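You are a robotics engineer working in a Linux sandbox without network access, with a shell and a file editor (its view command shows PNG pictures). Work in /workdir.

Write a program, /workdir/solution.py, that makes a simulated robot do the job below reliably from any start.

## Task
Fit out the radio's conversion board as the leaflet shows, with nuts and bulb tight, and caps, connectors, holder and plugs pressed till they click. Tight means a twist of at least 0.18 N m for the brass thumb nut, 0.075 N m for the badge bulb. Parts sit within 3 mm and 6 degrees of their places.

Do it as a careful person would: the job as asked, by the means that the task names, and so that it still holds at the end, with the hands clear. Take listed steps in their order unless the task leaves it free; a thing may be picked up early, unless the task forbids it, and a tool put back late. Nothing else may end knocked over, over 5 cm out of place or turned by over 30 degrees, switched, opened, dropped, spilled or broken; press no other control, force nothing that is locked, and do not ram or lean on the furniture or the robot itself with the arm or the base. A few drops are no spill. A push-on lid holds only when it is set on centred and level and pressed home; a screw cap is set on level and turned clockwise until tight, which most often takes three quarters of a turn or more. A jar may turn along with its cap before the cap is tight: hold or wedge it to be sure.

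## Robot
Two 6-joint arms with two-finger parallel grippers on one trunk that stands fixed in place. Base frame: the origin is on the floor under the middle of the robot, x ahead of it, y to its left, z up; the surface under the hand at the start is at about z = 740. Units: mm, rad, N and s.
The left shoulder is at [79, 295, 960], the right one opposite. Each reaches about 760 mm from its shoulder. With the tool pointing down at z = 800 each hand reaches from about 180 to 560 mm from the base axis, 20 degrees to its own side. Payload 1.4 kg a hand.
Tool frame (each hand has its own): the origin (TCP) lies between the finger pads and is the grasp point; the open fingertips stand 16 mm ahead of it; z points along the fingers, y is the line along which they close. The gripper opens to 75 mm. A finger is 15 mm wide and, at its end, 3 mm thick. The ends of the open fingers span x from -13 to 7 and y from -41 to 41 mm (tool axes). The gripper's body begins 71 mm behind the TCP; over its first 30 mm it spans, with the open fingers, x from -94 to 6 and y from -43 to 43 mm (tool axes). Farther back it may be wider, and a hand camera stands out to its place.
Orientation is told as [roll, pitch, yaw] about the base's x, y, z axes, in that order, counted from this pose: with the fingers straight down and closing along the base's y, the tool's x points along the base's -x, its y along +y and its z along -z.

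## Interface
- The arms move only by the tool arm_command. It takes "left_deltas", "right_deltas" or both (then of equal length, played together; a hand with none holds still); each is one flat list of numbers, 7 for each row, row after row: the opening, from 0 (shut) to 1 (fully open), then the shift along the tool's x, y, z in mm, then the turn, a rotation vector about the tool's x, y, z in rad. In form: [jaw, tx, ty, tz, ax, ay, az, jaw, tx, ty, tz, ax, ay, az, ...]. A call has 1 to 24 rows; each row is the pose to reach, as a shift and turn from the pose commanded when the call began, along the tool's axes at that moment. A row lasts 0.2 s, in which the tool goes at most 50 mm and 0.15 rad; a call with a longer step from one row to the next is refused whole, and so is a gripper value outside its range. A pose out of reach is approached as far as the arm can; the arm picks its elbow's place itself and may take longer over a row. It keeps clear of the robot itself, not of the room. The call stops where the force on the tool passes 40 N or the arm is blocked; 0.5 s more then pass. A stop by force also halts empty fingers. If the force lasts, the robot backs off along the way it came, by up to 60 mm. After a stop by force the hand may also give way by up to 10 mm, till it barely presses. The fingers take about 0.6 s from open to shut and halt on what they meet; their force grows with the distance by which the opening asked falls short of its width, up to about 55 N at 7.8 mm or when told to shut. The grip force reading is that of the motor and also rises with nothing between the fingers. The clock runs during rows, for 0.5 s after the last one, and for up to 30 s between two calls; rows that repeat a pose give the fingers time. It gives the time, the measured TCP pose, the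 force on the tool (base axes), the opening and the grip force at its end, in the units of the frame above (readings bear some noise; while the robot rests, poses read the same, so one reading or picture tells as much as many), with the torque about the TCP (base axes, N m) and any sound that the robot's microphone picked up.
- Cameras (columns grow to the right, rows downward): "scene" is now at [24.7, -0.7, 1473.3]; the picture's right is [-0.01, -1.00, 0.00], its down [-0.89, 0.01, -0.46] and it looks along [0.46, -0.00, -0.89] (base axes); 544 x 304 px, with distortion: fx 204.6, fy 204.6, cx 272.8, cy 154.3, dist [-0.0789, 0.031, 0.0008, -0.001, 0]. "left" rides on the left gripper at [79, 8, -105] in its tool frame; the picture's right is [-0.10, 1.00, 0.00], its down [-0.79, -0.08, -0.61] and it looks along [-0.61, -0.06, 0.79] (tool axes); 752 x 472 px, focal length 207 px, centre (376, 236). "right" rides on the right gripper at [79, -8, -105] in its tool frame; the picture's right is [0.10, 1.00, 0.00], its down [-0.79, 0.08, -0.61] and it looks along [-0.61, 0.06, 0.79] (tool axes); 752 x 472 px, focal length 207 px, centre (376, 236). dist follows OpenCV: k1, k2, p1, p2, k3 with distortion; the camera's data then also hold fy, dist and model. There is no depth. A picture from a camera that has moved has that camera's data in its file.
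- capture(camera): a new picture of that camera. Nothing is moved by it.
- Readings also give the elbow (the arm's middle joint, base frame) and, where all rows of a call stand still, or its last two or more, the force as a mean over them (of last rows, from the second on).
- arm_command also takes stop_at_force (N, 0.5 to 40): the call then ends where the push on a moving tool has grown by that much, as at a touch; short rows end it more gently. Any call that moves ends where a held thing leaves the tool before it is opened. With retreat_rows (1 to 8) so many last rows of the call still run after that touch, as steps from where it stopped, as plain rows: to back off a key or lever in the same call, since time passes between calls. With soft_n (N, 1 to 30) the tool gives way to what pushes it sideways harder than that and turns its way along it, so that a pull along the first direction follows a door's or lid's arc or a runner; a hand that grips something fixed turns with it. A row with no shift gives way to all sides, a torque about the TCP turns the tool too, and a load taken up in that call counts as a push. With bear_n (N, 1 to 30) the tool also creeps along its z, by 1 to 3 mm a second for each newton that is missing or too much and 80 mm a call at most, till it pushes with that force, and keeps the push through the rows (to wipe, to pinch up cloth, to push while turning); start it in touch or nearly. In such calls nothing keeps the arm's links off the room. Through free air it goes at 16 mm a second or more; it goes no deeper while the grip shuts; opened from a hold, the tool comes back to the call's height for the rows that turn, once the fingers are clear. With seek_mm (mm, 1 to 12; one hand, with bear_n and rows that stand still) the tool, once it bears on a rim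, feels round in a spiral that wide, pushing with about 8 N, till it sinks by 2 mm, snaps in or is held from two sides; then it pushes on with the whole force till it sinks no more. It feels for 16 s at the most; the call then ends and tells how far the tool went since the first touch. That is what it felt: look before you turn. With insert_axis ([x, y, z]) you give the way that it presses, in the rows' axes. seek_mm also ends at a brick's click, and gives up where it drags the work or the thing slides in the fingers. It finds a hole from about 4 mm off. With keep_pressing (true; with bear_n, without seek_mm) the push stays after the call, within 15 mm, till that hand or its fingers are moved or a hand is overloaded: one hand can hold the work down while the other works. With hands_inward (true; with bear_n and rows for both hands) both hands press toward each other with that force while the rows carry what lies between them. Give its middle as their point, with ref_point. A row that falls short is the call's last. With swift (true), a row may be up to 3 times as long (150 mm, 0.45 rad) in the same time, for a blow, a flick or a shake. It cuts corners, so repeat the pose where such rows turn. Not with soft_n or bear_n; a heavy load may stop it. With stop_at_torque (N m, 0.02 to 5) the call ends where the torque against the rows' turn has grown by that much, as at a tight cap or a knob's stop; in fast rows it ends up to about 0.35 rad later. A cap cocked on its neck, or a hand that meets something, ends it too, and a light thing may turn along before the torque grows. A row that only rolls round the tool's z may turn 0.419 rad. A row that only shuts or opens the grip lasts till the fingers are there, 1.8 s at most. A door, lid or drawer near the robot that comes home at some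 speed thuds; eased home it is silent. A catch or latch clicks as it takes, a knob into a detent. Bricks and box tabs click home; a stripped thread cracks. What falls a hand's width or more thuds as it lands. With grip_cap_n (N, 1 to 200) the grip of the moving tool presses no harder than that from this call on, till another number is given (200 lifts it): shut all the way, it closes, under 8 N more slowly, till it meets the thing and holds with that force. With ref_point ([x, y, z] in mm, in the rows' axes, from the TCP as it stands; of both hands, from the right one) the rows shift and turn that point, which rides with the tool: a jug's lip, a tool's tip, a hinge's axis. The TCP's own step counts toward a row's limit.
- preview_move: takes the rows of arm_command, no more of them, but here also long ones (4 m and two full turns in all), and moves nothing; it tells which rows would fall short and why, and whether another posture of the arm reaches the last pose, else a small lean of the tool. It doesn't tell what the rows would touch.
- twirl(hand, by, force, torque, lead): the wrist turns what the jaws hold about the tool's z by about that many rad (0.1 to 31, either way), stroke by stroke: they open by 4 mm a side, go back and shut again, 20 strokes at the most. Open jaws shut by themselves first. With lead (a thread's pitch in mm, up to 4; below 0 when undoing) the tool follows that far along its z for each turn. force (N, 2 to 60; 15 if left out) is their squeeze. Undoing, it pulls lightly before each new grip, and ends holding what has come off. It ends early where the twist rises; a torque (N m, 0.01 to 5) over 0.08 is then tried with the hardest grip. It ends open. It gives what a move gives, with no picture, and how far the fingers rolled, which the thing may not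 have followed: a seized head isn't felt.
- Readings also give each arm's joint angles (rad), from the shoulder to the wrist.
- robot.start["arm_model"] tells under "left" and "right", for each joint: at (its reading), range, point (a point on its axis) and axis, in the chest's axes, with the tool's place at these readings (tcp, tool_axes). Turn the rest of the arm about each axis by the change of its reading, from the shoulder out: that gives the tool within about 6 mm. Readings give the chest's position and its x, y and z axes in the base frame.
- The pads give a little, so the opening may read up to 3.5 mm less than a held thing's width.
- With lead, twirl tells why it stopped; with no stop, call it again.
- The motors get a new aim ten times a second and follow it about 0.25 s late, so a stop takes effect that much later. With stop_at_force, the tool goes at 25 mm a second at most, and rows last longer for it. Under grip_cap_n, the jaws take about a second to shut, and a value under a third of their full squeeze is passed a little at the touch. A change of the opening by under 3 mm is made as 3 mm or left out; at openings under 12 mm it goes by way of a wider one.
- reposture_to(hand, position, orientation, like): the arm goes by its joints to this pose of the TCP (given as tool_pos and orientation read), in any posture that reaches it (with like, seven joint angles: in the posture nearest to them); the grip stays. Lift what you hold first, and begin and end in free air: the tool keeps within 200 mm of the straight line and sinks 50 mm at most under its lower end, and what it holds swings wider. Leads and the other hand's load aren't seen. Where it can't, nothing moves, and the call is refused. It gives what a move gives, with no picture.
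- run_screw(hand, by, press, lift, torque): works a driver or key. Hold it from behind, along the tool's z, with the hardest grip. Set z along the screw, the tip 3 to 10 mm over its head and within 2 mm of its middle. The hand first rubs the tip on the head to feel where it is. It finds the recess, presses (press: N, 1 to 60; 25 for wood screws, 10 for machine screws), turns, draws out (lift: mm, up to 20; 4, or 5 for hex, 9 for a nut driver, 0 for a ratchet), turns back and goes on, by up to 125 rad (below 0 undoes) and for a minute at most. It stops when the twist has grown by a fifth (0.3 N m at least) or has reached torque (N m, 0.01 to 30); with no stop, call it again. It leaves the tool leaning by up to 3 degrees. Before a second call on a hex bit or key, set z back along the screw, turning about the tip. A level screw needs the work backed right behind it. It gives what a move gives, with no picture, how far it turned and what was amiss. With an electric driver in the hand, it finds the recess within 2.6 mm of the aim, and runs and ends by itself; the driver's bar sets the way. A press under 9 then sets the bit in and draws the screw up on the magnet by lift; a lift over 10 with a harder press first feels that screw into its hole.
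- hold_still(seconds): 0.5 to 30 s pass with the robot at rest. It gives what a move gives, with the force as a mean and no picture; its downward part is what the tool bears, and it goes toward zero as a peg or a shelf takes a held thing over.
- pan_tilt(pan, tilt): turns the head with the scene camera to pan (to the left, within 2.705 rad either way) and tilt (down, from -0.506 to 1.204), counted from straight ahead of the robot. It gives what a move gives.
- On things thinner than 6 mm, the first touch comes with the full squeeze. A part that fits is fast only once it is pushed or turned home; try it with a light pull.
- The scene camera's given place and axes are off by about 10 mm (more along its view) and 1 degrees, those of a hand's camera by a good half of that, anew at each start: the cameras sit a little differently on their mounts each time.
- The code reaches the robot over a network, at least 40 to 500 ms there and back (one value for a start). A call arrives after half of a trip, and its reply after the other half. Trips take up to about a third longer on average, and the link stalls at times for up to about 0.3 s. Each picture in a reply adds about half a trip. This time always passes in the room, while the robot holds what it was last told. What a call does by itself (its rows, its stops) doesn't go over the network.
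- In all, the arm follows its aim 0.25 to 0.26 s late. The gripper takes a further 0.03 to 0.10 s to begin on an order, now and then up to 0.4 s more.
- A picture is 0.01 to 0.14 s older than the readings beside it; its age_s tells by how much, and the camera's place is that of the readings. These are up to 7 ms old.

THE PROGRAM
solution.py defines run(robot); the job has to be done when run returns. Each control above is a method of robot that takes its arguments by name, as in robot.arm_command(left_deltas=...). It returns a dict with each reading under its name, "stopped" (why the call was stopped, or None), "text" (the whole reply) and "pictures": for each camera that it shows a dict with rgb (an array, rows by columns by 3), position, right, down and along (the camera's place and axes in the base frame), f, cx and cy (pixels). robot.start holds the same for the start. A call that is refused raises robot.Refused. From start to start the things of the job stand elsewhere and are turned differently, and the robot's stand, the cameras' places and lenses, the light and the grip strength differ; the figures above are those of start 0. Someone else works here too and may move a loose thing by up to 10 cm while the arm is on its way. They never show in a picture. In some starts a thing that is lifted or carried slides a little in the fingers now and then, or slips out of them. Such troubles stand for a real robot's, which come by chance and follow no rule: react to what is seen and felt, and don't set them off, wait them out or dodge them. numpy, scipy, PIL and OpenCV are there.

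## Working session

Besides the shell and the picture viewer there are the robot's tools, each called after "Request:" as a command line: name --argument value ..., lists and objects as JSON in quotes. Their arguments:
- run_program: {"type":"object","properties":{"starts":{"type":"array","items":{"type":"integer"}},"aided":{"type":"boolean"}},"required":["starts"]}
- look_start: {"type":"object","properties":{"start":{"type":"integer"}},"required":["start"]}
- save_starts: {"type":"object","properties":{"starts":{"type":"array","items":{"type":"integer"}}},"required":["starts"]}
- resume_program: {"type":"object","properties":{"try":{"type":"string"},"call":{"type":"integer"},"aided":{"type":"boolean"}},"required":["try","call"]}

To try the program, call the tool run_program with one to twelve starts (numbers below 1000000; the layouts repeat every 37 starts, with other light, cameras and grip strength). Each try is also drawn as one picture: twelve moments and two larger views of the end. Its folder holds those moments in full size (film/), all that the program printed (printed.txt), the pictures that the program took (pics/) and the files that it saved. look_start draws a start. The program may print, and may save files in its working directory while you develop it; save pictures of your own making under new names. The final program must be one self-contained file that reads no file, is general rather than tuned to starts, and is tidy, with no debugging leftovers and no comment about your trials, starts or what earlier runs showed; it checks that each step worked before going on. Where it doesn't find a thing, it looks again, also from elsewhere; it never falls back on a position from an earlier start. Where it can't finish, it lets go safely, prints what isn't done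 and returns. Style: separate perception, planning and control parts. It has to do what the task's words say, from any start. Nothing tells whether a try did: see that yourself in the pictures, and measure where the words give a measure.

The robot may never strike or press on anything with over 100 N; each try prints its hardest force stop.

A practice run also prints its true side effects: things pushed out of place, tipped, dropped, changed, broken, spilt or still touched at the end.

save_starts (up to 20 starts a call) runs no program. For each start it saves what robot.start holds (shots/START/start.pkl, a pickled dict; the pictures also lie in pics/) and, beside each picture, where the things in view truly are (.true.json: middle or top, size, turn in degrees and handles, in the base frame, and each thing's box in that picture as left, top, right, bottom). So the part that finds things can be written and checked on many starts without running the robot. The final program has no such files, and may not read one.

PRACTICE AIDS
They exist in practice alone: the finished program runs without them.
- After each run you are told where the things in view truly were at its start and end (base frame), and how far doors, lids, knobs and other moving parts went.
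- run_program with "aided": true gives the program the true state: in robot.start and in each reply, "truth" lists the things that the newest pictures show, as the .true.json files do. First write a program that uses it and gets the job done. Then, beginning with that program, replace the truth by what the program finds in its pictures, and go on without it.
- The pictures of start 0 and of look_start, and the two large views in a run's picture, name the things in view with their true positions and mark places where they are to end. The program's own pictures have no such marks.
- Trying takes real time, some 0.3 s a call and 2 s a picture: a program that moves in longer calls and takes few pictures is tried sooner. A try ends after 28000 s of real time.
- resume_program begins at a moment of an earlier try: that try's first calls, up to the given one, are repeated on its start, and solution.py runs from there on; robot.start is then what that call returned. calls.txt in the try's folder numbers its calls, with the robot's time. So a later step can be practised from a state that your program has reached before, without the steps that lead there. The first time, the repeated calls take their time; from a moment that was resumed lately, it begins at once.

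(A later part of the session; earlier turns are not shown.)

```bash
cd /workdir && cat dev/harness.py solution.py build.sh
```

```text
"""dev wrapper: logging, checkpoints"""
import sys,os,time,pickle,inspect
sys.path.insert(0,'/workdir/dev')
import prog,pk
from prog import *
np.set_printoptions(precision=2,suppress=True,linewidth=200)
LOG=open('log.txt','w',buffering=1)
def log(*a): print(*a,file=LOG)
class Rob:
    IS_ROBOT=1
    def __init__(s,robot,n=0): s.r=robot; s.n=n; s.start=robot.start; s.Refused=robot.Refused; s.last=robot.start; s.recs=[]
    def __getattr__(s,name):
        def f(**kw):
            who=[fr.function for fr in inspect.stack(0)[1:7] if fr.function not in('_send','w','run','f')]
            try: r=getattr(s.r,name)(**kw)
            except s.Refused as e: s.n+=1; log(s.n,name,'REFUSED',e); raise
            s.n+=1; s.last=r; h='left' if 'left_deltas' in kw or kw.get('hand')=='left' else 'right'
            if name in('arm_command','twirl'):
                extra=[l for l in r['text'].split('\n') if not l.startswith(('left_','right_','chest','head','clock','left joints','right joints'))]
                log(s.n,f"{r['clock']:.0f}s",h[0],'<'.join(who[:3]),len(kw.get(h+'_deltas',[]))//7,np.array(r[h+'_tool_pos']),'F',np.array(r.get(h+'_mean force',r[h+'_force'])),'M',np.array(r[h+'_moment']),'gap',r[h+'_finger_gap'],r[h+'_grip_force'],*extra)
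            else: log(s.n,name,kw,'<'.join(who[1:4]))
            if 'truth' in r: s.truth=r['truth']
            return r
        return f
def wrap(cls,name,after):
    g=getattr(cls,name)
    def w(*a,**k):
        r=g(*a,**k); after(r,*a,**k); return r
    setattr(cls,name,w)
D=np.array([1,1,1,1/DEG,1/DEG,1/DEG])
LASTFIT=[None]
wrap(Scene,'measure',lambda r,*a,**k: LASTFIT.__setitem__(0,r[0]))
def _tr(r,sc,v,t,*a,**k):
    f=LASTFIT[0]; LASTFIT[0]=None
    if inspect.stack(0)[2].function not in('survey','_settle'): log('      track',t.kind.name,r,f and (f.count,round(float(f.share),2),round(float(f.surprise),1),f.move*D))
wrap(Scene,'track',_tr)
def _look(v,h):
    v.n=h.robot.n; h.robot.view=v
    os.makedirs('st',exist_ok=True)
    pickle.dump(dict(cam=v.camera,arm=h.arm.name,tool=h.arm.pose,gap=h.arm.gap,things=[(t.kind.name,t.pose,isinstance(t.parent,Arm)) for t in h.scene.things],f=v.f,c=v.centre),open(f'st/{v.n}.pkl','wb'))
    cv2.imwrite(f'st/{v.n}.jpg',(np.exp(v.log)-20).clip(0,255).astype('u1')[...,::-1],[cv2.IMWRITE_JPEG_QUALITY,97,cv2.IMWRITE_JPEG_SAMPLING_FACTOR,cv2.IMWRITE_JPEG_SAMPLING_FACTOR_444])
wrap(Hand,'look',_look)
def _fol(r,h,readings,*a,**k):
    if VERBOSE[0]: log('      miss',untwist(h.arm.pose_at(readings[-1])@inv(h.arm.pose),h.arm.pose[:3,3])*D)
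VERBOSE=[False]
wrap(Hand,'follow',_fol)
def desc(T): return f'yaw {np.arctan2(-T[0,1],T[1,1])/DEG:.0f} tilt {tilt_of(T)/DEG:.0f}'
wrap(Planner,'next_leg',lambda l,p,t,*a,**k: log('  LEG',t.kind.name,t.middle.round(),l.arm.name,f'cost {l.cost:.1f}',desc(l.start@l.grasp),'->',desc(l.end@l.grasp),'final' if l.final else l.end[:3,3].round(),'width',l.width))
def ck(job,rob): pk.save(job,f'ck{rob.n}.pkl'); log('CHECKPOINT',rob.n)
def resume(robot,path):
    rob=Rob(robot,int(path.split('ck')[-1].split('.')[0])); return pk.load('/workdir/runs/'+path,rob),rob

def bring(job,place,thing=None):
    f=job.fitter
    for n in range(4):
        th=thing or job.scene.loose(place.kind)[0]
        if th.kind in(CAP,TERMINAL): f.inspect(th)
        leg=job.planner.next_leg(th,place.pose,job.planner.free_spots(th)); hand=f.hands[leg.arm]
        f.pick(th,leg)
        if leg.final: return hand,leg
        f.lay(hand,leg); thing=th
def where(place,th): return untwist(inv(aligned(th.kind,place.pose,th.pose))@th.pose)*D
def finish(job,hand,place):
    th=hand.held; place.part=th; job.fitter.let_go(hand,place.host); th.put(aligned(th.kind,place.pose,th.pose),[1,1,2,.02,.02,.02],place.host)
    v=hand.look(); job.scene.track_board(v); job.scene.track(v,th); log('   rests',where(place,th))

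def put_rest(job,hand,place,tool):
    th=hand.held; e=th.kind.entry
    for off in ((0,0),(0,0),(2,0),(-2,0),(0,2),(0,-2)):
        o=np.r_[off,0]; low=max(e-8,-1)
        hand.glide(shifted(tool(low),o),.15,0); w=where(place,th); log('   peck',off,w)
        if w[2]<low+3: break
        hand.glide(shifted(tool(e+3),o),.3,0); v=hand.look(); job.scene.track_board(v); job.scene.track_held(v,th); hand.settle(shifted(tool(e+3),o),th.local[:3,3])
    if low>0: hand.glide(shifted(tool(-.5),o),.2,0); log('   down',where(place,th))
def put_click(job,hand,place,tool):
    th=hand.held; e=th.kind.entry
    for h in np.arange(e-4,-3,-4.): hand.glide(tool(h),.15,0); log('   h',h,where(place,th))
    T=tool(-1)
    for F in (4,8,12,16,20,25,30):
        if 'heard' in hand.report: break
        hand.push(T,[F-2,F,F,F],th.local[:3,3]); log('   F',F,where(place,th))
    hand.push(T,[F*.7,F*.3,0,0],th.local[:3,3]); v=hand.look(); job.scene.track_board(v); job.scene.track_held(v,th); log('   seen',where(place,th))
import sys; sys.path.insert(0,'/workdir/dev')
from harness import *
def run(robot):
    rob=Rob(robot); job=Job(rob); f=job.fitter; VERBOSE[0]=True; which=int(os.getcwd().split('start')[-1])//37
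    f.find_board(); f.explore(); log('missing',[k.name for k in job.scene.missing()]); ck(job,rob)
    for i in [range(11),(11,12,13),(16,17,18,19)][which]:
        place=job.places[i]
        if not job.scene.loose(place.kind): f.explore()
        hand,leg=bring(job,place); tool=f.hover(hand,place,leg); ck(job,rob)
        if place.kind in(NUT,BULB): return
        (put_click if place.kind in(CAP,TERMINAL,LEVER,PLUG,HOLDER) else put_rest)(job,hand,place,tool)
        finish(job,hand,place); ck(job,rob)
#!/bin/bash
cd /workdir && cat src/?_*.py > dev/prog.py
```

```bash
cd /workdir && cat src/c_belief.py src/e_scene.py
```

```text
# ======================================================================================
# Perception: what is believed
# ======================================================================================

class Belief:
    """The joint uncertainty of arms and things. Each member keeps its own best guess."""

    def __init__(self):
        self.cov, self.members = np.zeros((0, 0)), []

    def admit(self, member, spread):
        n = len(self.cov)
        self.cov = np.pad(self.cov, (0, len(spread)))
        self.cov[n:, n:] = np.diag(np.square(spread))
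        self.members.append(member)
        return slice(n, len(self.cov))

    def spread(self, A):
        return A @ self.cov @ A.T

    def update(self, A, H, g, noise):
        """Takes in normal equations H z = g on z = A x + noise, x being the errors."""
        gain = self.cov @ A.T @ inv(np.eye(len(A)) + H @ (self.spread(A) + noise))
        correction = gain @ g
        self.cov = self.cov - gain @ H @ A @ self.cov
        self.cov = (self.cov + self.cov.T) / 2
        for member in self.members:
            member.nudge(correction[member.slot])

    def replace(self, slot, A, noise):
        """The errors in a slot become A x + noise."""
        rows = A @ self.cov
        own = rows @ A.T + noise
        self.cov[slot], self.cov[:, slot] = rows, rows.T
        self.cov[slot, slot] = own

    def selector(self, slot):
        return np.eye(len(self.cov))[slot]


class Arm:
    """Where a tool and its camera truly are, given what the motors read."""
    OFFSET, BASE, MOUNT, PLAY, LOCAL, JITTER = (slice(0, 6), slice(6, 12), slice(12, 18),
                                                slice(18, 20), slice(20, 26), slice(26, 29))
    BACKLASH = 0.12 * DEG       # of the first joint, to either side
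    PASSING = np.r_[np.array([0.045, 0.035, 0.045, 0.07, 0.07, 0.07]) * DEG, 0.45, 0.45, 0.3]
    SPREAD = np.r_[np.array([1.1, 0.8, 0.8, 2.5, 2.0, 3.0]) * DEG, 5, 5, 3, 0.3 * DEG, 0.4 * DEG,
                   0.3 * DEG, [4] * 3, [0.4 * DEG] * 3, [0.08 * DEG] * 2, PASSING]

    def __init__(self, belief, name, start):
        self.belief, self.name, self.side = belief, name, 1 if name == "left" else -1
        self.slot = belief.admit(self, self.SPREAD)
        self.errors = np.zeros(len(self.SPREAD))
        self.errors[[1, 9, 10, 18, 19]] = np.array([0.7, 0.22 * self.side, -0.6, 0.06, 0.06]) * DEG  # sag
        self.told_mount = inv(self.told_pose(start)) @ camera_pose(start["pictures"][name])
        self.q = solve_joints(self.side, self.told_pose(start))[0]
        self.gap, self.slack = start[name + "_finger_gap"], 0.0

    def told_pose(self, reply):
        R = Rotation.from_euler("xyz", reply[self.name + "_orientation"]).as_matrix()
        return pose(R @ FINGERS_DOWN, reply[self.name + "_tool_pos"])

    def moved_to(self, told):
        """Takes the reading after a move; the errors that belong to one posture fade."""
        q = solve_joints(self.side, told)[0]
        keep = np.r_[[0.75 * np.exp(-norm((q - self.q) * (2, 2, 2, 1, 1, 1)) / 0.8)] * 6, 0, 0, 0]
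        passing = slice(self.slot.start + self.LOCAL.start, self.slot.stop)
        self.belief.replace(passing, keep[:, None] * self.belief.selector(passing),
                            np.diag((1 - keep ** 2) * self.PASSING ** 2))
        self.errors[self.LOCAL.start:] *= keep
        self.slack = np.clip(self.slack - (q[0] - self.q[0]), -self.BACKLASH, self.BACKLASH)
        self.q = q

    def nudge(self, by):
        self.errors += by

    @property
    def base(self):
        return twist(self.errors[self.BASE], shoulder(self.side))

    def _hang(self, q):
        """The side to which the gripper's weight takes up the play of the wrist's joints."""
        tool, points, axes = chain(self.side, q + self.errors[self.OFFSET])
        return np.tanh((np.cross(apply(tool, (-39, 0, -96)) - points[3:5], -UP) * axes[3:5]).sum(1) / 6)

    def _true_joints(self, q):
        slack = np.clip(self.slack - (q[0] - self.q[0]), -self.BACKLASH, self.BACKLASH)
        play = np.r_[slack, 0, 0, self._hang(q) * self.errors[self.PLAY], 0]
        return q + self.errors[self.OFFSET] + self.errors[self.LOCAL] + play

    def pose_at(self, q):
        return shifted(self.base @ chain(self.side, self._true_joints(q))[0], self.errors[self.JITTER])

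    @property
    def pose(self):
        return self.pose_at(self.q)

    @property
    def mount(self):
        return self.told_mount @ twist(self.errors[self.MOUNT])

    def reach(self, M):
        """Readings that put the tool at the poses M, and the room left to the joints' ends."""
        q, bend = solve_joints(self.side, inv(self.base) @ M)
        q = q - self.errors[self.OFFSET]
        room = np.minimum(q - JOINT_LOW, JOINT_HIGH - q).min(-1)
        return q, np.minimum(room, (bend - self.errors[2] - 0.25) / 3)

    def joints_for(self, M):
        q = self.reach(M)[0]
        return q - (self._true_joints(q) - q - self.errors[self.OFFSET])

    def jacobian(self, camera=False):
        """The world twist of the tool, or of its camera, for each error of the belief."""
        _, points, axes = chain(self.side, self._true_joints(self.q))
        joints = adjoint(self.base) @ np.c_[np.cross(points, axes), axes].T
        mount = adjoint(self.pose @ self.mount) * camera
        own = np.c_[joints, adjoint(pose(p=shoulder(self.side))), mount,
                    joints[:, 3:5] * self._hang(self.q), joints, np.eye(6, 3)]
        return own @ self.belief.selector(self.slot)


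class Thing:
    """A thing that lies in the room (no parent), rides on another thing or is held by an arm."""

    def __init__(self, belief, kind):
        self.belief, self.kind = belief, kind
        self.slot = belief.admit(self, np.ones(6))
        self.parent, self.local, self.known = None, np.eye(4), False
        self.grain = np.inf     # the size of a pixel in the picture in which it was recognised

    def nudge(self, by):
        self.local = self.local @ twist(by)

    @property
    def pose(self):
        return self.parent.pose @ self.local if self.parent else self.local

    @property
    def middle(self):
        return apply(self.pose, self.kind.middle)

    @property
    def body(self):
        return self.kind.solids, self.pose

    @property
    def loose(self):
        return self.known and self.parent is None and self.kind in LOOSE_KINDS

    def rides_on(self, other):
        return self.parent is other or isinstance(self.parent, Thing) and self.parent.rides_on(other)

    def jacobian(self):
        own = adjoint(self.pose) @ self.belief.selector(self.slot)
        return own + self.parent.jacobian() if self.parent else own

    def _own_noise(self, spread, axes):
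        A = adjoint(pose(self.pose[:3, :3].T @ axes, self.kind.middle))
        return A @ np.diag(np.square(spread)) @ A.T

    def put(self, M, spread, parent=None):
        """Starts afresh at M; spread is about the middle, in the room's axes."""
        self.parent, self.known = parent, True
        self.local = inv(parent.pose) @ M if parent else M
        self.belief.replace(self.slot, 0 * self.belief.selector(self.slot),
                            self._own_noise(spread, np.eye(3)))

    def loosen(self, spread, axes=np.eye(3)):
        self.belief.cov[self.slot, self.slot] += self._own_noise(spread, axes)

    def hand_to(self, parent):
        """Changes the parent and keeps all that is known about the pose."""
        M, A = self.pose, self.jacobian() - (parent.jacobian() if parent else 0)
        self.belief.replace(self.slot, adjoint(inv(M)) @ A, 0)
        self.parent, self.local = parent, inv(parent.pose) @ M if parent else M

    def constrain(self, M, spread, axes=np.eye(3), against=None):
        """Takes it as measured that the thing is at M, which rides on `against`."""
        frame = pose(axes, self.middle)
        A = adjoint(inv(frame)) @ (self.jacobian() - (against.jacobian() if against else 0))
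        H = np.diag(1 / np.square(spread))
        self.belief.update(A, H, H @ untwist(inv(frame) @ M @ inv(self.pose) @ frame), 0)


def camera_pose(picture):
    u, _, v = np.linalg.svd(np.array([picture["right"], picture["down"], picture["along"]]).T)
    return pose(u @ v, picture["position"])


class Scene:
    """Everything that is known about the bench, kept up to date from the hand cameras."""
    CELL = 5.0
    CELLS = np.stack(np.meshgrid(np.arange(130, 850, CELL), np.arange(-720, 720, CELL), indexing="ij"), -1)
    AT_REST = np.array([20, 20, 0.2, 0.6 * DEG, 0.6 * DEG, 20 * DEG])

    def __init__(self, start):
        self.belief = Belief()
        self.arms = {name: Arm(self.belief, name, start) for name in ("left", "right")}
        self.board, self.leaflet = Thing(self.belief, BOARD), Thing(self.belief, LEAFLET)
        self.parts = []
        self.mat = np.zeros(self.CELLS.shape[:2], bool)

    @property
    def things(self):
        return [t for t in (self.board, self.leaflet, *self.parts) if t.known]

    def loose(self, kind):
        return [t for t in self.parts if t.kind is kind and t.loose]

    def missing(self):
        return [k for k in LOOSE_KINDS if sum(t.kind is k for t in self.things) < k.count]

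    def spare(self, kind):
        """A thing of that kind that stands for nothing yet."""
        thing = next((t for t in self.parts if t.kind is kind and not t.known), None)
        if thing is None:
            thing = Thing(self.belief, kind)
            self.parts.append(thing)
        return thing

    def overview(self, picture):
        """Places board and leaflet roughly from the head camera; tells whether both were seen."""
        view = View(picture, camera_pose(picture))
        (board_score, board), (leaflet_score, leaflet) = find_board(view), find_leaflet(view)
        if board_score > 0.5 and leaflet_score > 0.35:
            self.board.put(board, [15, 15, 0.05, 1e-4, 1e-4, 2.5 * DEG])
            self.leaflet.put(leaflet, [7, 12, 0.05, 1e-4, 1e-4, 2 * DEG], self.board)
            self.leaflet.hand_to(None)
        return self.board.known

    def view_from(self, arm, picture):
        arm.q = solve_joints(arm.side, camera_pose(picture) @ inv(arm.told_mount))[0]
        view = View(picture, arm.pose @ arm.mount)
        view.arm = arm
        return view

    def bodies_around(self, view, but=()):
        """The grippers and all things in the picture, bar some."""
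        bodies = [b for arm in self.arms.values() if arm not in but
                  for b in gripper_bodies(arm.pose, arm.gap)]
        return bodies + [t.body for t in self.things if t not in but and self.in_view(view, t)]

    @staticmethod
    def in_view(view, thing):
        middle = thing.middle
        return view.shows(view.project(middle), -thing.kind.radius / view.pixel_size(middle))

    def floor_under(self, point):
        x, y, _ = apply(inv(self.board.pose), point)
        return TABLE + BOARD_TOP * (abs(x) < BOARD.high[0] and abs(y) < BOARD.high[1])

    # ---- following what is known

    def measure(self, view, thing, start=None, reach=16):
        """Fits a thing to the picture; gives the fit and a function that adopts it."""
        middle, noise = thing.middle, picture_noise(view, thing)
        A = adjoint(pose(p=-middle)) @ (thing.jacobian() - view.arm.jacobian(camera=True))
        spread = self.belief.spread(A) + noise
        family = [thing] + [t for t in self.things if t.rides_on(thing)]
        others = self.bodies_around(view, family + [view.arm] * (thing.kind is OPEN_FINGERS))
        reach = min(search_reach(view, middle, thing.kind.radius, spread), reach)
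        move = np.zeros(6) if start is None else untwist(start @ inv(thing.pose), middle)
        fit = fit_model(view, [t.body for t in family], others, middle, spread, reach, move)

        def adopt():
            self.belief.update(A, fit.H, fit.g, noise)
            view.camera = view.arm.pose @ view.arm.mount

        return fit, adopt

    def track(self, view, thing, start=None, share=0.45, reach=16):
        """True if the thing is about where it was believed, False if not, None if unseen."""
        if not self.in_view(view, thing):
            return None
        fit, adopt = self.measure(view, thing, start, reach)
        if fit is None or fit.count < min(0.5 * thing.kind.radius + 6, 60):
            return None
        if fit.share < share or fit.surprise > 50:
            return False
        adopt()
        return True

    def track_board(self, view):
        """Follows the board, and searches the whole picture where it is not found."""
        found = self.track(view, self.board)
        if found is not False:
            return found
        M = find_board(view)[1]
        if M[:3, 0] @ self.board.pose[:3, 0] < 0:
            M = M @ pose(rot("z", np.pi))
        for slack, start in ((0, M), (3, None), (40, M)):
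            before = self.belief.cov.copy()
            self.board.loosen([slack, slack, 0, 0, 0, min(slack, 30) * DEG / 2])
            if self.track(view, self.board, start, 0.55):
                return True
            self.belief.cov = before
        return False

    def track_held(self, view, thing):
        """Follows a part in the fingers, between which it may have slid and turned."""
        for slid, share in ((0.5, 0.5), (2.5, 0.4), (6, 0.48)):
            before = self.belief.cov.copy()
            thing.loosen(slid * np.array([1, 0.05, 1, 0.1 * DEG, 2.5 * DEG, 0.1 * DEG]), view.arm.pose[:3, :3])
            if self.track(view, thing, share=share):
                return True
            self.belief.cov = before
        return False

    def track_fingers(self, view):
        """The wide open fingers tell how the camera sits on its gripper."""
        fingers = self.spare(OPEN_FINGERS)
        fingers.put(view.arm.pose, np.full(6, 1e-4), view.arm)
        found = self.track(view, fingers, share=0.55)
        fingers.known = False
        return found

    # ---- finding what is not

    def survey(self, view, grain=1.9):
        """Follows, forgets and finds the loose things that show in pixels finer than `grain`."""
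        self.track_board(view)
        self.track(view, self.leaflet, share=0.35)
        doubted = []
        for thing in sorted(self.parts, key=lambda t: -t.kind.radius):
            if thing.loose and view.pixel_size(thing.middle) < grain:
                tracked, pixel = self.track(view, thing), view.pixel_size(thing.middle)
                colours = self._colours_at(view, thing)
                if colours is not None and (not tracked or pixel < 0.8 * thing.grain):
                    doubted.append((thing, tracked or colours > 0.4 and pixel > 0.9 * thing.grain))
        for thing, _ in doubted:
            thing.known = False
        strange = unlike_mat(view.log)
        found = self._search(view, strange, grain)
        for thing, plausible in doubted:
            twin = next((f for f in found if overlap(f[:2], (thing.kind, thing.pose))), None)
            if twin is None:
                thing.known = bool(plausible)
            elif twin[0] is thing.kind and (view.pixel_size(thing.middle) < 1.1 * thing.grain or not plausible):
                self._settle(view, thing, twin[1])
                found = [f for f in found if f is not twin]
            elif plausible and view.pixel_size(thing.middle) > thing.grain:
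                thing.known = True
                found = [f for f in found if f is not twin]
        for kind, M in found:
            self._settle(view, self.spare(kind), M)
        self._chart_mat(view, strange)

    def _settle(self, view, thing, M):
        thing.put(M, self.AT_REST)
        thing.grain = view.pixel_size(thing.middle)
        thing.known = bool(self.track(view, thing, reach=5))

    def _colours_at(self, view, thing):
        """The share of the thing's place that shows its colours; None unless in plain sight."""
        own = silhouette(view, [thing.body], 0)
        sight = norm(thing.middle - view.eye)
        nearer = [b for b in self.bodies_around(view, [thing, self.board, self.leaflet])
                  if norm(b[1][:3, 3] - view.eye) < sight + 20]
        seen = own & ~silhouette(view, nearer, 2)
        if seen.sum() < max(0.75 * own.sum(), 25) or not view.shows(view.project(thing.middle), 15):
            return None
        return np.mean(np.min([mismatch(view.log[seen], c) for c in thing.kind.palette], axis=0) < 0.8)

    def _search(self, view, strange, grain):
        """Kinds and poses that explain the patches of colour which no known thing covers."""
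        found, wanted = [], self.missing()
        known = [(t.kind, t.pose) for t in self.parts if t.loose]
        bodies = self.bodies_around(view)
        slab = silhouette(view, [(BOARD.solids[:1], self.board.pose)], 2)
        fittings = [(BOARD.solids[1:], M) if solids is BOARD.solids else (solids, M) for solids, M in bodies]
        hidden = silhouette(view, fittings, 2)
        strange = np.where(slab, np.minimum(strange, mismatch(view.log, MDF)), strange)
        for palette in dict.fromkeys(kind.palette for kind in LOOSE_KINDS):
            unlike = np.min([mismatch(view.log, colour) for colour in palette], axis=0)
            for tolerance in (0.9, 0.25):
                for blob in blobs((unlike < tolerance) & (unlike < strange) & ~hidden):
                    spot = view.on_level(blob.mean(0), TABLE + 10)
                    floor = self.floor_under(view.on_level(blob.mean(0), TABLE + BOARD_TOP + 6))
                    kinds = [k for k in LOOSE_KINDS if k.palette == palette and (floor == TABLE or k in wanted)]
                    plain = view.pixel_size(spot) < grain and self._on_bench(spot) and view.shows(blob, 2).all()
                    match = plain and recognise(view, kinds, blob, hidden, floor, bodies)
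                    if match and not any(overlap(match, other) for other in found + known):
                        found.append(match)
                        bodies.append((match[0].solids, match[1]))
                        hidden = hidden | silhouette(view, bodies[-1:], 2)
        return found

    def _on_bench(self, spot):
        x, y = spot[:2] - self.board.pose[:2, 3]
        return -290 < x < 250 and -545 < y < 480

    def _chart_mat(self, view, strange):
        points = np.dstack([self.CELLS, np.full(self.mat.shape, TABLE)])
        uv = view.project(points)
        seen = view.shows(uv) & (norm(points - view.eye, axis=-1) < 2 * (view.eye[2] - TABLE))
        u, v = uv[seen].astype(int).T
        bare = cv2.dilate(strange, np.ones((3, 3), "u1"))[v, u] < 0.95
        self.mat[seen] = np.where(silhouette(view, self.bodies_around(view), 4)[v, u], self.mat[seen], bare)


def recognise(view, kinds, blob, hidden, floor, others):
    """Tries the ways in which the kinds could make this blob; gives the best kind and pose."""
    tried, matches = [], []

    def attempt(kind, M, share):
        if any(k is kind and angle_between(kind, M, N) < 35 * DEG for k, N in tried):
            return
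        tried.append((kind, M))
        middle, slack = apply(M, kind.middle), 2.5 + 0.06 * kind.radius
        spread = np.diag(np.square([slack, slack, 1, 1 * DEG, 1 * DEG, 12 * DEG]))
        fit = fit_model(view, [(kind.solids, M)], others, middle, spread,
                        min(search_reach(view, middle, kind.radius, spread), 12))
        if fit and fit.count >= 14 and fit.share > share:
            matches.append((kind, twist(fit.move, middle) @ M))

    def best():
        points = np.vstack([apply(M, kind.corners) for kind, M in matches])
        return min(matches, key=lambda m: shading_error(view, (m[0].solids, m[1]), others, points))

    guesses = [(score, kind, M) for kind in kinds for score, M in guess_poses(view, kind, blob, hidden, floor)]
    guesses.sort(key=lambda guess: -guess[0])
    for score, kind, M in guesses:
        if score > max(0.45, guesses[0][0] - 0.17) and len(tried) < 8:
            attempt(kind, M, 0.48)
    if not matches:
        return None
    kind, M = best()
    tried, matches = [(kind, M)], [(kind, M)]
    for turn in (np.pi, np.pi / 2, -np.pi / 2)[:3 if kind.radius < 16 else 1]:
        attempt(kind, twist(np.r_[0, 0, 0, turn * UP], apply(M, kind.middle)) @ M, 0.36)
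    M = best()[1]
    rest = settled(kind, M, floor)
    seen, middle = apply(M, kind.middle), apply(rest, kind.middle)
    return kind, shifted(rest, view.on_level(view.project(seen), middle[2]) - middle)


def overlap(a, b):
    """Whether two things, each a kind and a pose, lie in the same place."""
    def inside(kind, M, other, N):
        point = apply(inv(N) @ M, kind.middle)
        return ((point > other.low - 3) & (point < other.high + 3)).all()
    return inside(*a, *b) or inside(*b, *a)


def angle_between(kind, M, N):
    """The least turn that makes a thing at M look as it would at N."""
    R = M[:3, :3].T @ N[:3, :3]
    if not kind.turns:
        return np.arccos(np.clip(R[2, 2], -1, 1))
    same = rot("z", np.arange(kind.turns) * 2 * np.pi / kind.turns)
    return Rotation.from_matrix(R @ same).magnitude().min()


def settled(kind, M, floor=TABLE):
    """The resting pose next to M."""
    up = M[2, :3]
    if not kind.turns and abs(up[2]) < 0.7:
        R = rot("z", np.arctan2(M[1, 2], M[0, 2])) @ ON_SIDE
    else:
        k = abs(up).argmax()
        R = Rotation.align_vectors(UP, M[:3, k] * np.sign(up[k]))[0].as_matrix() @ M[:3, :3]
    return kind.resting(R, apply(M, kind.middle)[:2], floor)
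```

```bash
cd /workdir && cat src/d_vision.py
```

```text
# ======================================================================================
# Perception: reading pictures
# ======================================================================================

def log_colour(rgb):
    return np.log(np.asarray(rgb, "f4") + 20)


class View:
    """A picture, white-balanced on the mat, and the pose of its camera."""

    def __init__(self, picture, camera):
        self.camera, self.dist = camera, picture.get("dist")
        self.f = np.array([picture["f"], picture.get("fy", picture["f"])])
        self.centre = np.array([picture["cx"], picture["cy"]])
        rgb = picture["rgb"].astype("f4")
        self.size = np.array(rgb.shape[1::-1])
        r, g, b = (coarse := rgb[::4, ::4].reshape(-1, 3)).T
        teal = coarse[(g > 1.15 * r) & (b > 1.15 * r) & (abs(b - g) < 0.25 * g) & (g > 45)]
        if len(teal) > 200:
            rgb *= MAT / np.median(teal, axis=0)
        self.log = log_colour(rgb)

    @property
    def eye(self):
        return self.camera[:3, 3]

    def project(self, points):
        p = (points - self.eye) @ self.camera[:3, :3]
        xy = p[..., :2] / np.maximum(p[..., 2:], 1e-3)
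        if self.dist is not None:
            r2 = np.minimum((xy ** 2).sum(-1, keepdims=True), 4)
            xy = xy * (1 + self.dist[0] * r2 + self.dist[1] * r2 ** 2)
        return self.centre + self.f * xy

    def rays(self, uv):
        xy = (uv - self.centre) / self.f
        return unit(np.concatenate([xy, np.ones_like(xy[..., :1])], -1) @ self.camera[:3, :3].T)

    def on_level(self, uv, z):
        rays = self.rays(uv)
        return self.eye + rays * (z - self.eye[2]) / np.minimum(rays[..., 2:], -1e-3)

    def shows(self, uv, margin=4):
        return ((uv > margin) & (uv < self.size - margin)).all(-1)

    def sample(self, uv):
        u, v = np.moveaxis(uv - 0.5, -1, 0).astype("f4")
        return cv2.remap(self.log, u, v, cv2.INTER_LINEAR, borderMode=cv2.BORDER_REPLICATE)

    def pixel_size(self, point):
        return max((point - self.eye) @ self.camera[:3, 2], 20) / self.f[0]


def cast(eye, rays, bodies):
    """Range, colour and index of the body (-1 for the mat) that each ray meets first."""
    depth = np.full(len(rays), np.inf)
    colour, which = np.tile(np.array(MAT, float), (len(rays), 1)), np.full(len(rays), -1)
    for index, (solids, M) in enumerate(bodies):
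        origin, local = (eye - M[:3, 3]) @ M[:3, :3], rays @ M[:3, :3]
        middles = np.array([s.middle for s in solids]) - origin
        outside = (middles ** 2).sum(1) - [s.radius ** 2 for s in solids]
        near = middles @ local.T > np.where(outside > 0, np.sqrt(abs(outside)), -np.inf)[:, None]
        for k in np.flatnonzero(near.any(1)):
            solid, i = solids[k], np.flatnonzero(near[k])
            t, normals = solid.hit(origin, local[i])
            first = t < depth[i]
            i = i[first]
            depth[i], which[i] = t[first], index
            colour[i] = solid.looks(rays[i], normals[first] @ M[:3, :3].T)
    return depth, colour, which


class Edges:
    """Points on the visible edges of bodies[0], and how well the picture matches the
    expected change of colour across each at shifts of up to `reach` pixels."""
    HALF = 7
    TAPER = np.hanning(2 * HALF + 3)[2:-2] ** 0.5

    def __init__(self, view, bodies, reach):
        self.view, self.count = view, 0
        points, along = self._visible_points(bodies)
        if not len(points):
            return
        uv = view.project(points)
        tangent = unit(view.project(points + 0.1 * along) - uv)
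        normal = tangent[:, ::-1] * (1, -1)
        rays = view.rays(self._across(uv, normal, self.HALF))
        colours = cast(view.eye, rays.reshape(-1, 3), bodies)[1].reshape(rays.shape)
        expected = np.diff(log_colour(ndimage.gaussian_filter1d(colours, 1.3, 1, mode="nearest")),
                           axis=1) * self.TAPER[:, None]
        plain = norm(expected[:, self.HALF - 2:self.HALF + 1], axis=(1, 2)) > 0.045
        self.points, self.uv, self.normal = points[plain], uv[plain], normal[plain]
        self.count, self.shifts = len(self.uv), np.arange(-int(2 * reach), int(2 * reach) + 1) / 2
        if self.count:
            self._match(expected[plain], tangent[plain])

    def _visible_points(self, bodies):
        view, (solids, M) = self.view, bodies[0]
        eye = apply(inv(M), view.eye)
        dots = [d for s in solids if s.sharp
                for d in s.outline(eye, 2.8 * view.pixel_size(apply(M, s.middle)))]
        if not dots:
            return [], []
        points = apply(M, np.vstack([d[0] for d in dots]))
        along = np.vstack([d[1] for d in dots]) @ M[:3, :3].T
        sight = points - view.eye
        seen = view.shows(view.project(points))
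        seen[seen] = cast(view.eye, unit(sight[seen]), bodies)[0] > norm(sight[seen], axis=1) - 0.7
        return points[seen], along[seen]

    @staticmethod
    def _across(uv, normal, half):
        return uv[:, None] + (np.arange(-half, half)[:, None] + 0.5) / 2 * normal[:, None]

    def _match(self, expected, tangent):
        line = self._across(self.uv, self.normal, self.HALF + len(self.shifts) // 2)
        seen = np.diff(sum(self.view.sample(line + a * tangent[:, None]) for a in (-1, 0, 1)) / 3, axis=1)
        windows = np.lib.stride_tricks.sliding_window_view(seen, 2 * self.HALF - 1, axis=1)
        size = norm(expected, axis=(1, 2))[:, None]
        self.response = np.einsum("nsck,nkc->ns", windows, expected * self.TAPER[:, None]) / size
        energy = np.einsum("nsck,nsck,k->ns", windows, windows, self.TAPER ** 2)
        self.likeness = np.maximum(self.response, 0) / np.sqrt(energy + (0.25 * size) ** 2 + 0.03 ** 2)

    def peaks(self, near, width):
        """For each point the best match close to the shift `near`: its shift and quality."""
        r, rows = self.response, np.arange(self.count)
        quality = np.zeros_like(r)
        quality[:, 1:-1] = self.likeness[:, 1:-1] ** 2 * (r[:, 1:-1] >= np.maximum(r[:, :-2], r[:, 2:]))
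        k = (quality * np.exp(-0.5 * ((self.shifts - near[:, None]) / width) ** 2)).argmax(1)
        k = k.clip(1, len(self.shifts) - 2)
        a, b, c = (r[rows, k + i] for i in (-1, 0, 1))
        return (self.shifts[k] + 0.25 * np.clip((a - c) / np.minimum(a - 2 * b + c, -1e-6), -1, 1),
                quality[rows, k])

    def best_shift(self):
        """The shifts of all points under the best slide and turn of the whole outline."""
        reach = self.shifts[-1]
        step = max(reach / 12, 0.75)
        votes = ndimage.gaussian_filter1d(self.likeness ** 3, 1.6 * step, axis=1)
        line = np.arange(-reach, reach + 0.1, step)
        slides = np.stack(np.meshgrid(line, line), -1).reshape(-1, 2) @ self.normal.T
        arm = self.uv - self.uv.mean(0)
        turn = arm[:, 0] * self.normal[:, 1] - arm[:, 1] * self.normal[:, 0]
        trials = np.vstack([slides + turn * a * min(2 * step / (abs(turn).max() + 1), 0.1)
                            for a in (0, -1, 1, -2, 2, -3, 3)])
        k = np.clip(np.round(2 * (trials + reach)).astype(int), 0, len(self.shifts) - 1)
        return trials[votes[np.arange(self.count), k].sum(1).argmax()]

    def share(self, good):
        """The share of good points, with extra weight on the direction that has the fewest."""
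        weights = (self.normal @ rot("z", np.arange(12) * 15 * DEG)[:, :2, 0].T) ** 2 + 1e-3
        return (good.mean() + (good @ weights / weights.sum(0)).min()) / 2

    def jacobian(self, centre):
        """Shift of each point in pixels for a twist of the body about `centre`."""
        R = self.view.camera[:3, :3]
        p = (self.points - self.view.eye) @ R
        pull = np.c_[self.normal, -(self.normal * p[:, :2]).sum(1) / p[:, 2]] * self.view.f[0] / p[:, 2:]
        return np.c_[pull @ R.T, np.cross(self.points - centre, pull @ R.T)]


@dataclass
class Fit:
    """The outcome of fitting a model to a picture, as a twist from where it was expected."""
    move: np.ndarray
    H: np.ndarray
    g: np.ndarray
    count: int
    share: float        # of the edge points that were found
    surprise: float     # the squared size of the move, in spreads


def search_reach(view, centre, size, spread):
    """How many pixels the edges of a body of that size may lie from where they are expected."""
    doubt = np.sqrt(np.trace(spread[:3, :3]) / 2 + np.trace(spread[3:, 3:]) * size ** 2 / 4)
    return max(2.5 * doubt / view.pixel_size(centre), 2.5)


def fit_model(view, moving, fixed, centre, spread, reach, move=np.zeros(6)):
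    """Fits moving[0] under the prior `spread` of its twist; the other bodies only hide it."""
    prior = inv(spread)
    for rounds_left in range(6, -1, -1):
        step = twist(move, centre)
        edges = Edges(view, [(s, step @ M) for s, M in moving] + fixed, reach)
        if edges.count < 8:
            return None
        J, before = edges.jacobian(apply(step, centre)), move
        shift = edges.best_shift() if reach > 4.5 else np.zeros(edges.count)
        for width in np.geomspace(reach / 2.2, max(reach / 12, 0.5), 8):
            found, quality = edges.peaks(shift, 1.5 * width)
            weight = quality / (1 + ((found - shift) / width) ** 2) ** 2 / 0.5 ** 2
            H, g = J.T @ (J * weight[:, None]), J.T @ (weight * (found + J @ before))
            move = np.linalg.solve(H + prior, g)
            shift = J @ (move - before)
        good = (quality > 0.35) & (abs(found - shift) < 0.9)
        if not rounds_left or reach <= 2.5 and (abs(shift).max() < 0.7 or good.mean() < 0.25):
            return Fit(move, H, g, edges.count, edges.share(good), move @ prior @ move)
        reach = max(reach / 2.5, 2.5)


def picture_noise(view, thing):
    """What a fit cannot tell for flaws of model and picture: a twist about the middle."""
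    pixel, sight = view.pixel_size(thing.middle), thing.middle - view.eye
    angle = 0.3 * pixel / thing.kind.radius
    noise = np.diag([(0.15 * pixel) ** 2] * 3 + [angle ** 2] * 3)
    noise[:3, :3] += np.outer(sight, sight) * angle ** 2
    return noise


def plan_view(view, z, cell=4.0):
    """The picture laid out on the level z: log colours and the (x, y) of each cell."""
    xy = np.stack(np.meshgrid(np.arange(120, 900, cell), np.arange(-520, 560, cell), indexing="ij"), -1)
    uv = view.project(np.dstack([xy, np.full(xy.shape[:2], z)]))
    return view.sample(uv) * view.shows(uv, 0)[..., None], xy


def find_outline(view, z, evidence, template, yaws):
    """The level pose at which template(x, y) agrees best with evidence(red, green, blue)."""
    plan, xy = plan_view(view, z)
    field = np.pad(evidence(*np.moveaxis(plan, -1, 0)).astype("f4"), 60)
    cells = np.stack(np.meshgrid(*[np.arange(-60, 61) * 4.0] * 2, indexing="ij"), -1)
    best = -np.inf, None
    for R in rot("z", yaws):
        pattern = template(*np.moveaxis(cells @ R[:2, :2], -1, 0)).astype("f4")
        score = cv2.matchTemplate(field, pattern / abs(pattern).sum(), cv2.TM_CCORR)
        at = np.unravel_index(score.argmax(), score.shape)
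        if score[at] > best[0]:
            best = score[at], pose(R, (*xy[at], TABLE))
    return best


def find_board(view):
    """The board by its brown face on the mat, turned so that the white seat is in its place."""
    def brown(r, g, b):
        return 1.0 * ((r - g > 0.12) & (r - g < 0.5) & (g - b > 0.25)) - (g - r > 0.08)

    def face(x, y):
        beyond = np.maximum(abs(x) - 130, abs(y) - 95)
        return 1.0 * (beyond < 0) - 2.0 * ((beyond > 0) & (beyond < 20))

    score, M = find_outline(view, TABLE + BOARD_TOP, brown, face, np.arange(0, 180, 3) * DEG)
    around = np.mgrid[-20:21:4, -20:21:4, 27:28].reshape(3, -1).T + (*SEAT_AT, 0)
    ways = [M, M @ pose(rot("z", np.pi))]
    return score, max(ways, key=lambda W: view.sample(view.project(apply(W, around))[None])[..., 2].mean())


def find_leaflet(view):
    """The leaflet by the pale strip along its foot."""
    def pale(r, g, b):
        return 1.0 * ((r > g - 0.03) & (g - b < 0.25) & (b > log_colour(100))) - (g - r > 0.08)

    def foot(x, y):
        beyond = np.maximum(-x, abs(y) - 215)
        return 1.0 * ((beyond < 0) & (x < 40)) - 1.5 * ((beyond > 0) & (beyond < 20) & (x < 30))

    return find_outline(view, TABLE, pale, foot, np.arange(-16, 17, 2) * DEG)


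def mismatch(log, colour):
    """How unlike a colour each pixel is, from 0 to 1; shading counts for little."""
    expected = log_colour(colour)
    d = log - expected
    vivid = np.ptp(expected, axis=-1)
    hue = ((d[..., 0] - d[..., 1]) ** 2 + (d[..., 2] - d[..., 1]) ** 2) / (0.13 + 0.3 * vivid) ** 2
    light = np.maximum(abs(d.mean(-1) + 0.12) - 0.4, 0) ** 2 / 0.25 ** 2
    return np.minimum(hue + light, 1)


def unlike_mat(log):
    return np.minimum(mismatch(log, MAT), mismatch(log, SHADED_MAT))


def silhouette(view, bodies, grow):
    """The pixels that the bodies cover, and `grow` more all round."""
    mask = np.zeros(view.size[::-1], "u1")
    for solids, M in bodies:
        for solid in solids:
            corners = apply(M, solid.corners)
            ahead = (corners - view.eye) @ view.camera[:3, 2]
            corners += np.outer(np.maximum(8 - ahead, 0), view.camera[:3, 2])
            if solid.bulky and ahead.max() > 8:
                outline = cv2.convexHull((8 * view.project(corners) - 4).astype("i4"))
                cv2.fillConvexPoly(mask, outline, 1, shift=3)
    return cv2.dilate(mask, np.ones((2 * grow + 1,) * 2, "u1")) > 0


def blobs(mask):
    """The pixel centres of each patch of a mask."""
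    mask = cv2.morphologyEx(mask.astype("u1"), cv2.MORPH_CLOSE, np.ones((3, 3), "u1"))
    labels, _ = ndimage.label(ndimage.binary_opening(mask, np.ones((2, 2))), np.ones((3, 3)))
    for n, (rows, columns) in enumerate(ndimage.find_objects(labels), 1):
        v, u = np.nonzero(labels[rows, columns] == n)
        if len(u) >= 12:
            yield np.c_[u + columns.start, v + rows.start] + 0.5


def guess_poses(view, kind, blob, hidden, floor):
    """Resting poses whose silhouettes overlap the blob, as (overlap, pose), the best first."""
    centre = blob.mean(0)
    spot = view.on_level(centre, floor + min(kind.high - kind.low) / 2)
    spread = view.project(spot + kind.radius * np.vstack([np.eye(3), -np.eye(3)])) - centre
    half = 1.15 * norm(spread, axis=0) / np.sqrt(2) + 1
    cell = np.maximum(half / 15, 0.7)
    uv = centre + np.mgrid[-15:16, -15:16].reshape(2, -1).T * cell
    rays, area = view.rays(uv), len(blob) / cell.prod()
    field = np.zeros(hidden.shape, "f4")
    field[blob[:, 1].astype(int), blob[:, 0].astype(int)] = 1
    shape = [s for s in kind.solids if s.bulky and s.sharp]
    guesses = []
    for rank, rest in enumerate(kind.rests):
        turns = kind.turns if abs(rest[2, 2]) > 0.5 else 1
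        for n, yaw in enumerate(np.arange(0, 360 / turns, 15) if turns else [0]):
            R = rot("z", yaw * DEG) @ rest
            M = kind.resting(R, spot[:2], floor)
            covered = uv[cast(view.eye, rays, [(shape, M)])[2] == 0]
            if n == 0 and not 0.25 < area / (len(covered) + 1) < 3:
                break
            z = apply(M, kind.middle)[2]
            slide = view.on_level(centre, z) - view.on_level(covered.mean(0), z)
            u, v = np.clip(covered + centre - covered.mean(0), 0, view.size - 1).astype(int).T
            common = field[v, u].sum()
            overlap = common / (area + len(covered) - 0.7 * hidden[v, u].sum() - common)
            guesses.append((overlap - 0.06 * (rank > 0), shifted(M, slide)))
    return sorted(guesses, key=lambda guess: -guess[0])


def shading_error(view, thing_body, others, points):
    """What is left between picture and model around the points, once the brightness of the
    body and of its ground are matched."""
    uv = view.project(points)
    low, high = uv.min(0) - 2, uv.max(0) + 2
    cell = max((high - low).max() / 70, 0.5)
    grid = np.dstack(np.meshgrid(*[np.arange(a, b, cell) for a, b in zip(low, high)]))
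    _, colour, which = cast(view.eye, view.rays(grid).reshape(-1, 3), [thing_body] + others)
    blur = (0.7 / cell, 0.7 / cell, 0)
    inside = ndimage.gaussian_filter((which == 0).reshape(grid.shape[:2] + (1,)).astype("f4"), blur)
    left = view.sample(grid) - log_colour(ndimage.gaussian_filter(colour.reshape(grid.shape[:2] + (3,)), blur))
    ramp = (grid - grid.mean((0, 1))) / (high - low)
    terms = np.dstack([inside, 1 - inside, ramp * (1 - inside)]).reshape(-1, 4)
    left = left.reshape(-1, 3)
    left = left - terms @ np.linalg.lstsq(terms, left, rcond=None)[0]
    return np.minimum(((left - 0.6 * left.mean(1, keepdims=True)) ** 2).sum(1), 0.1).mean()
```

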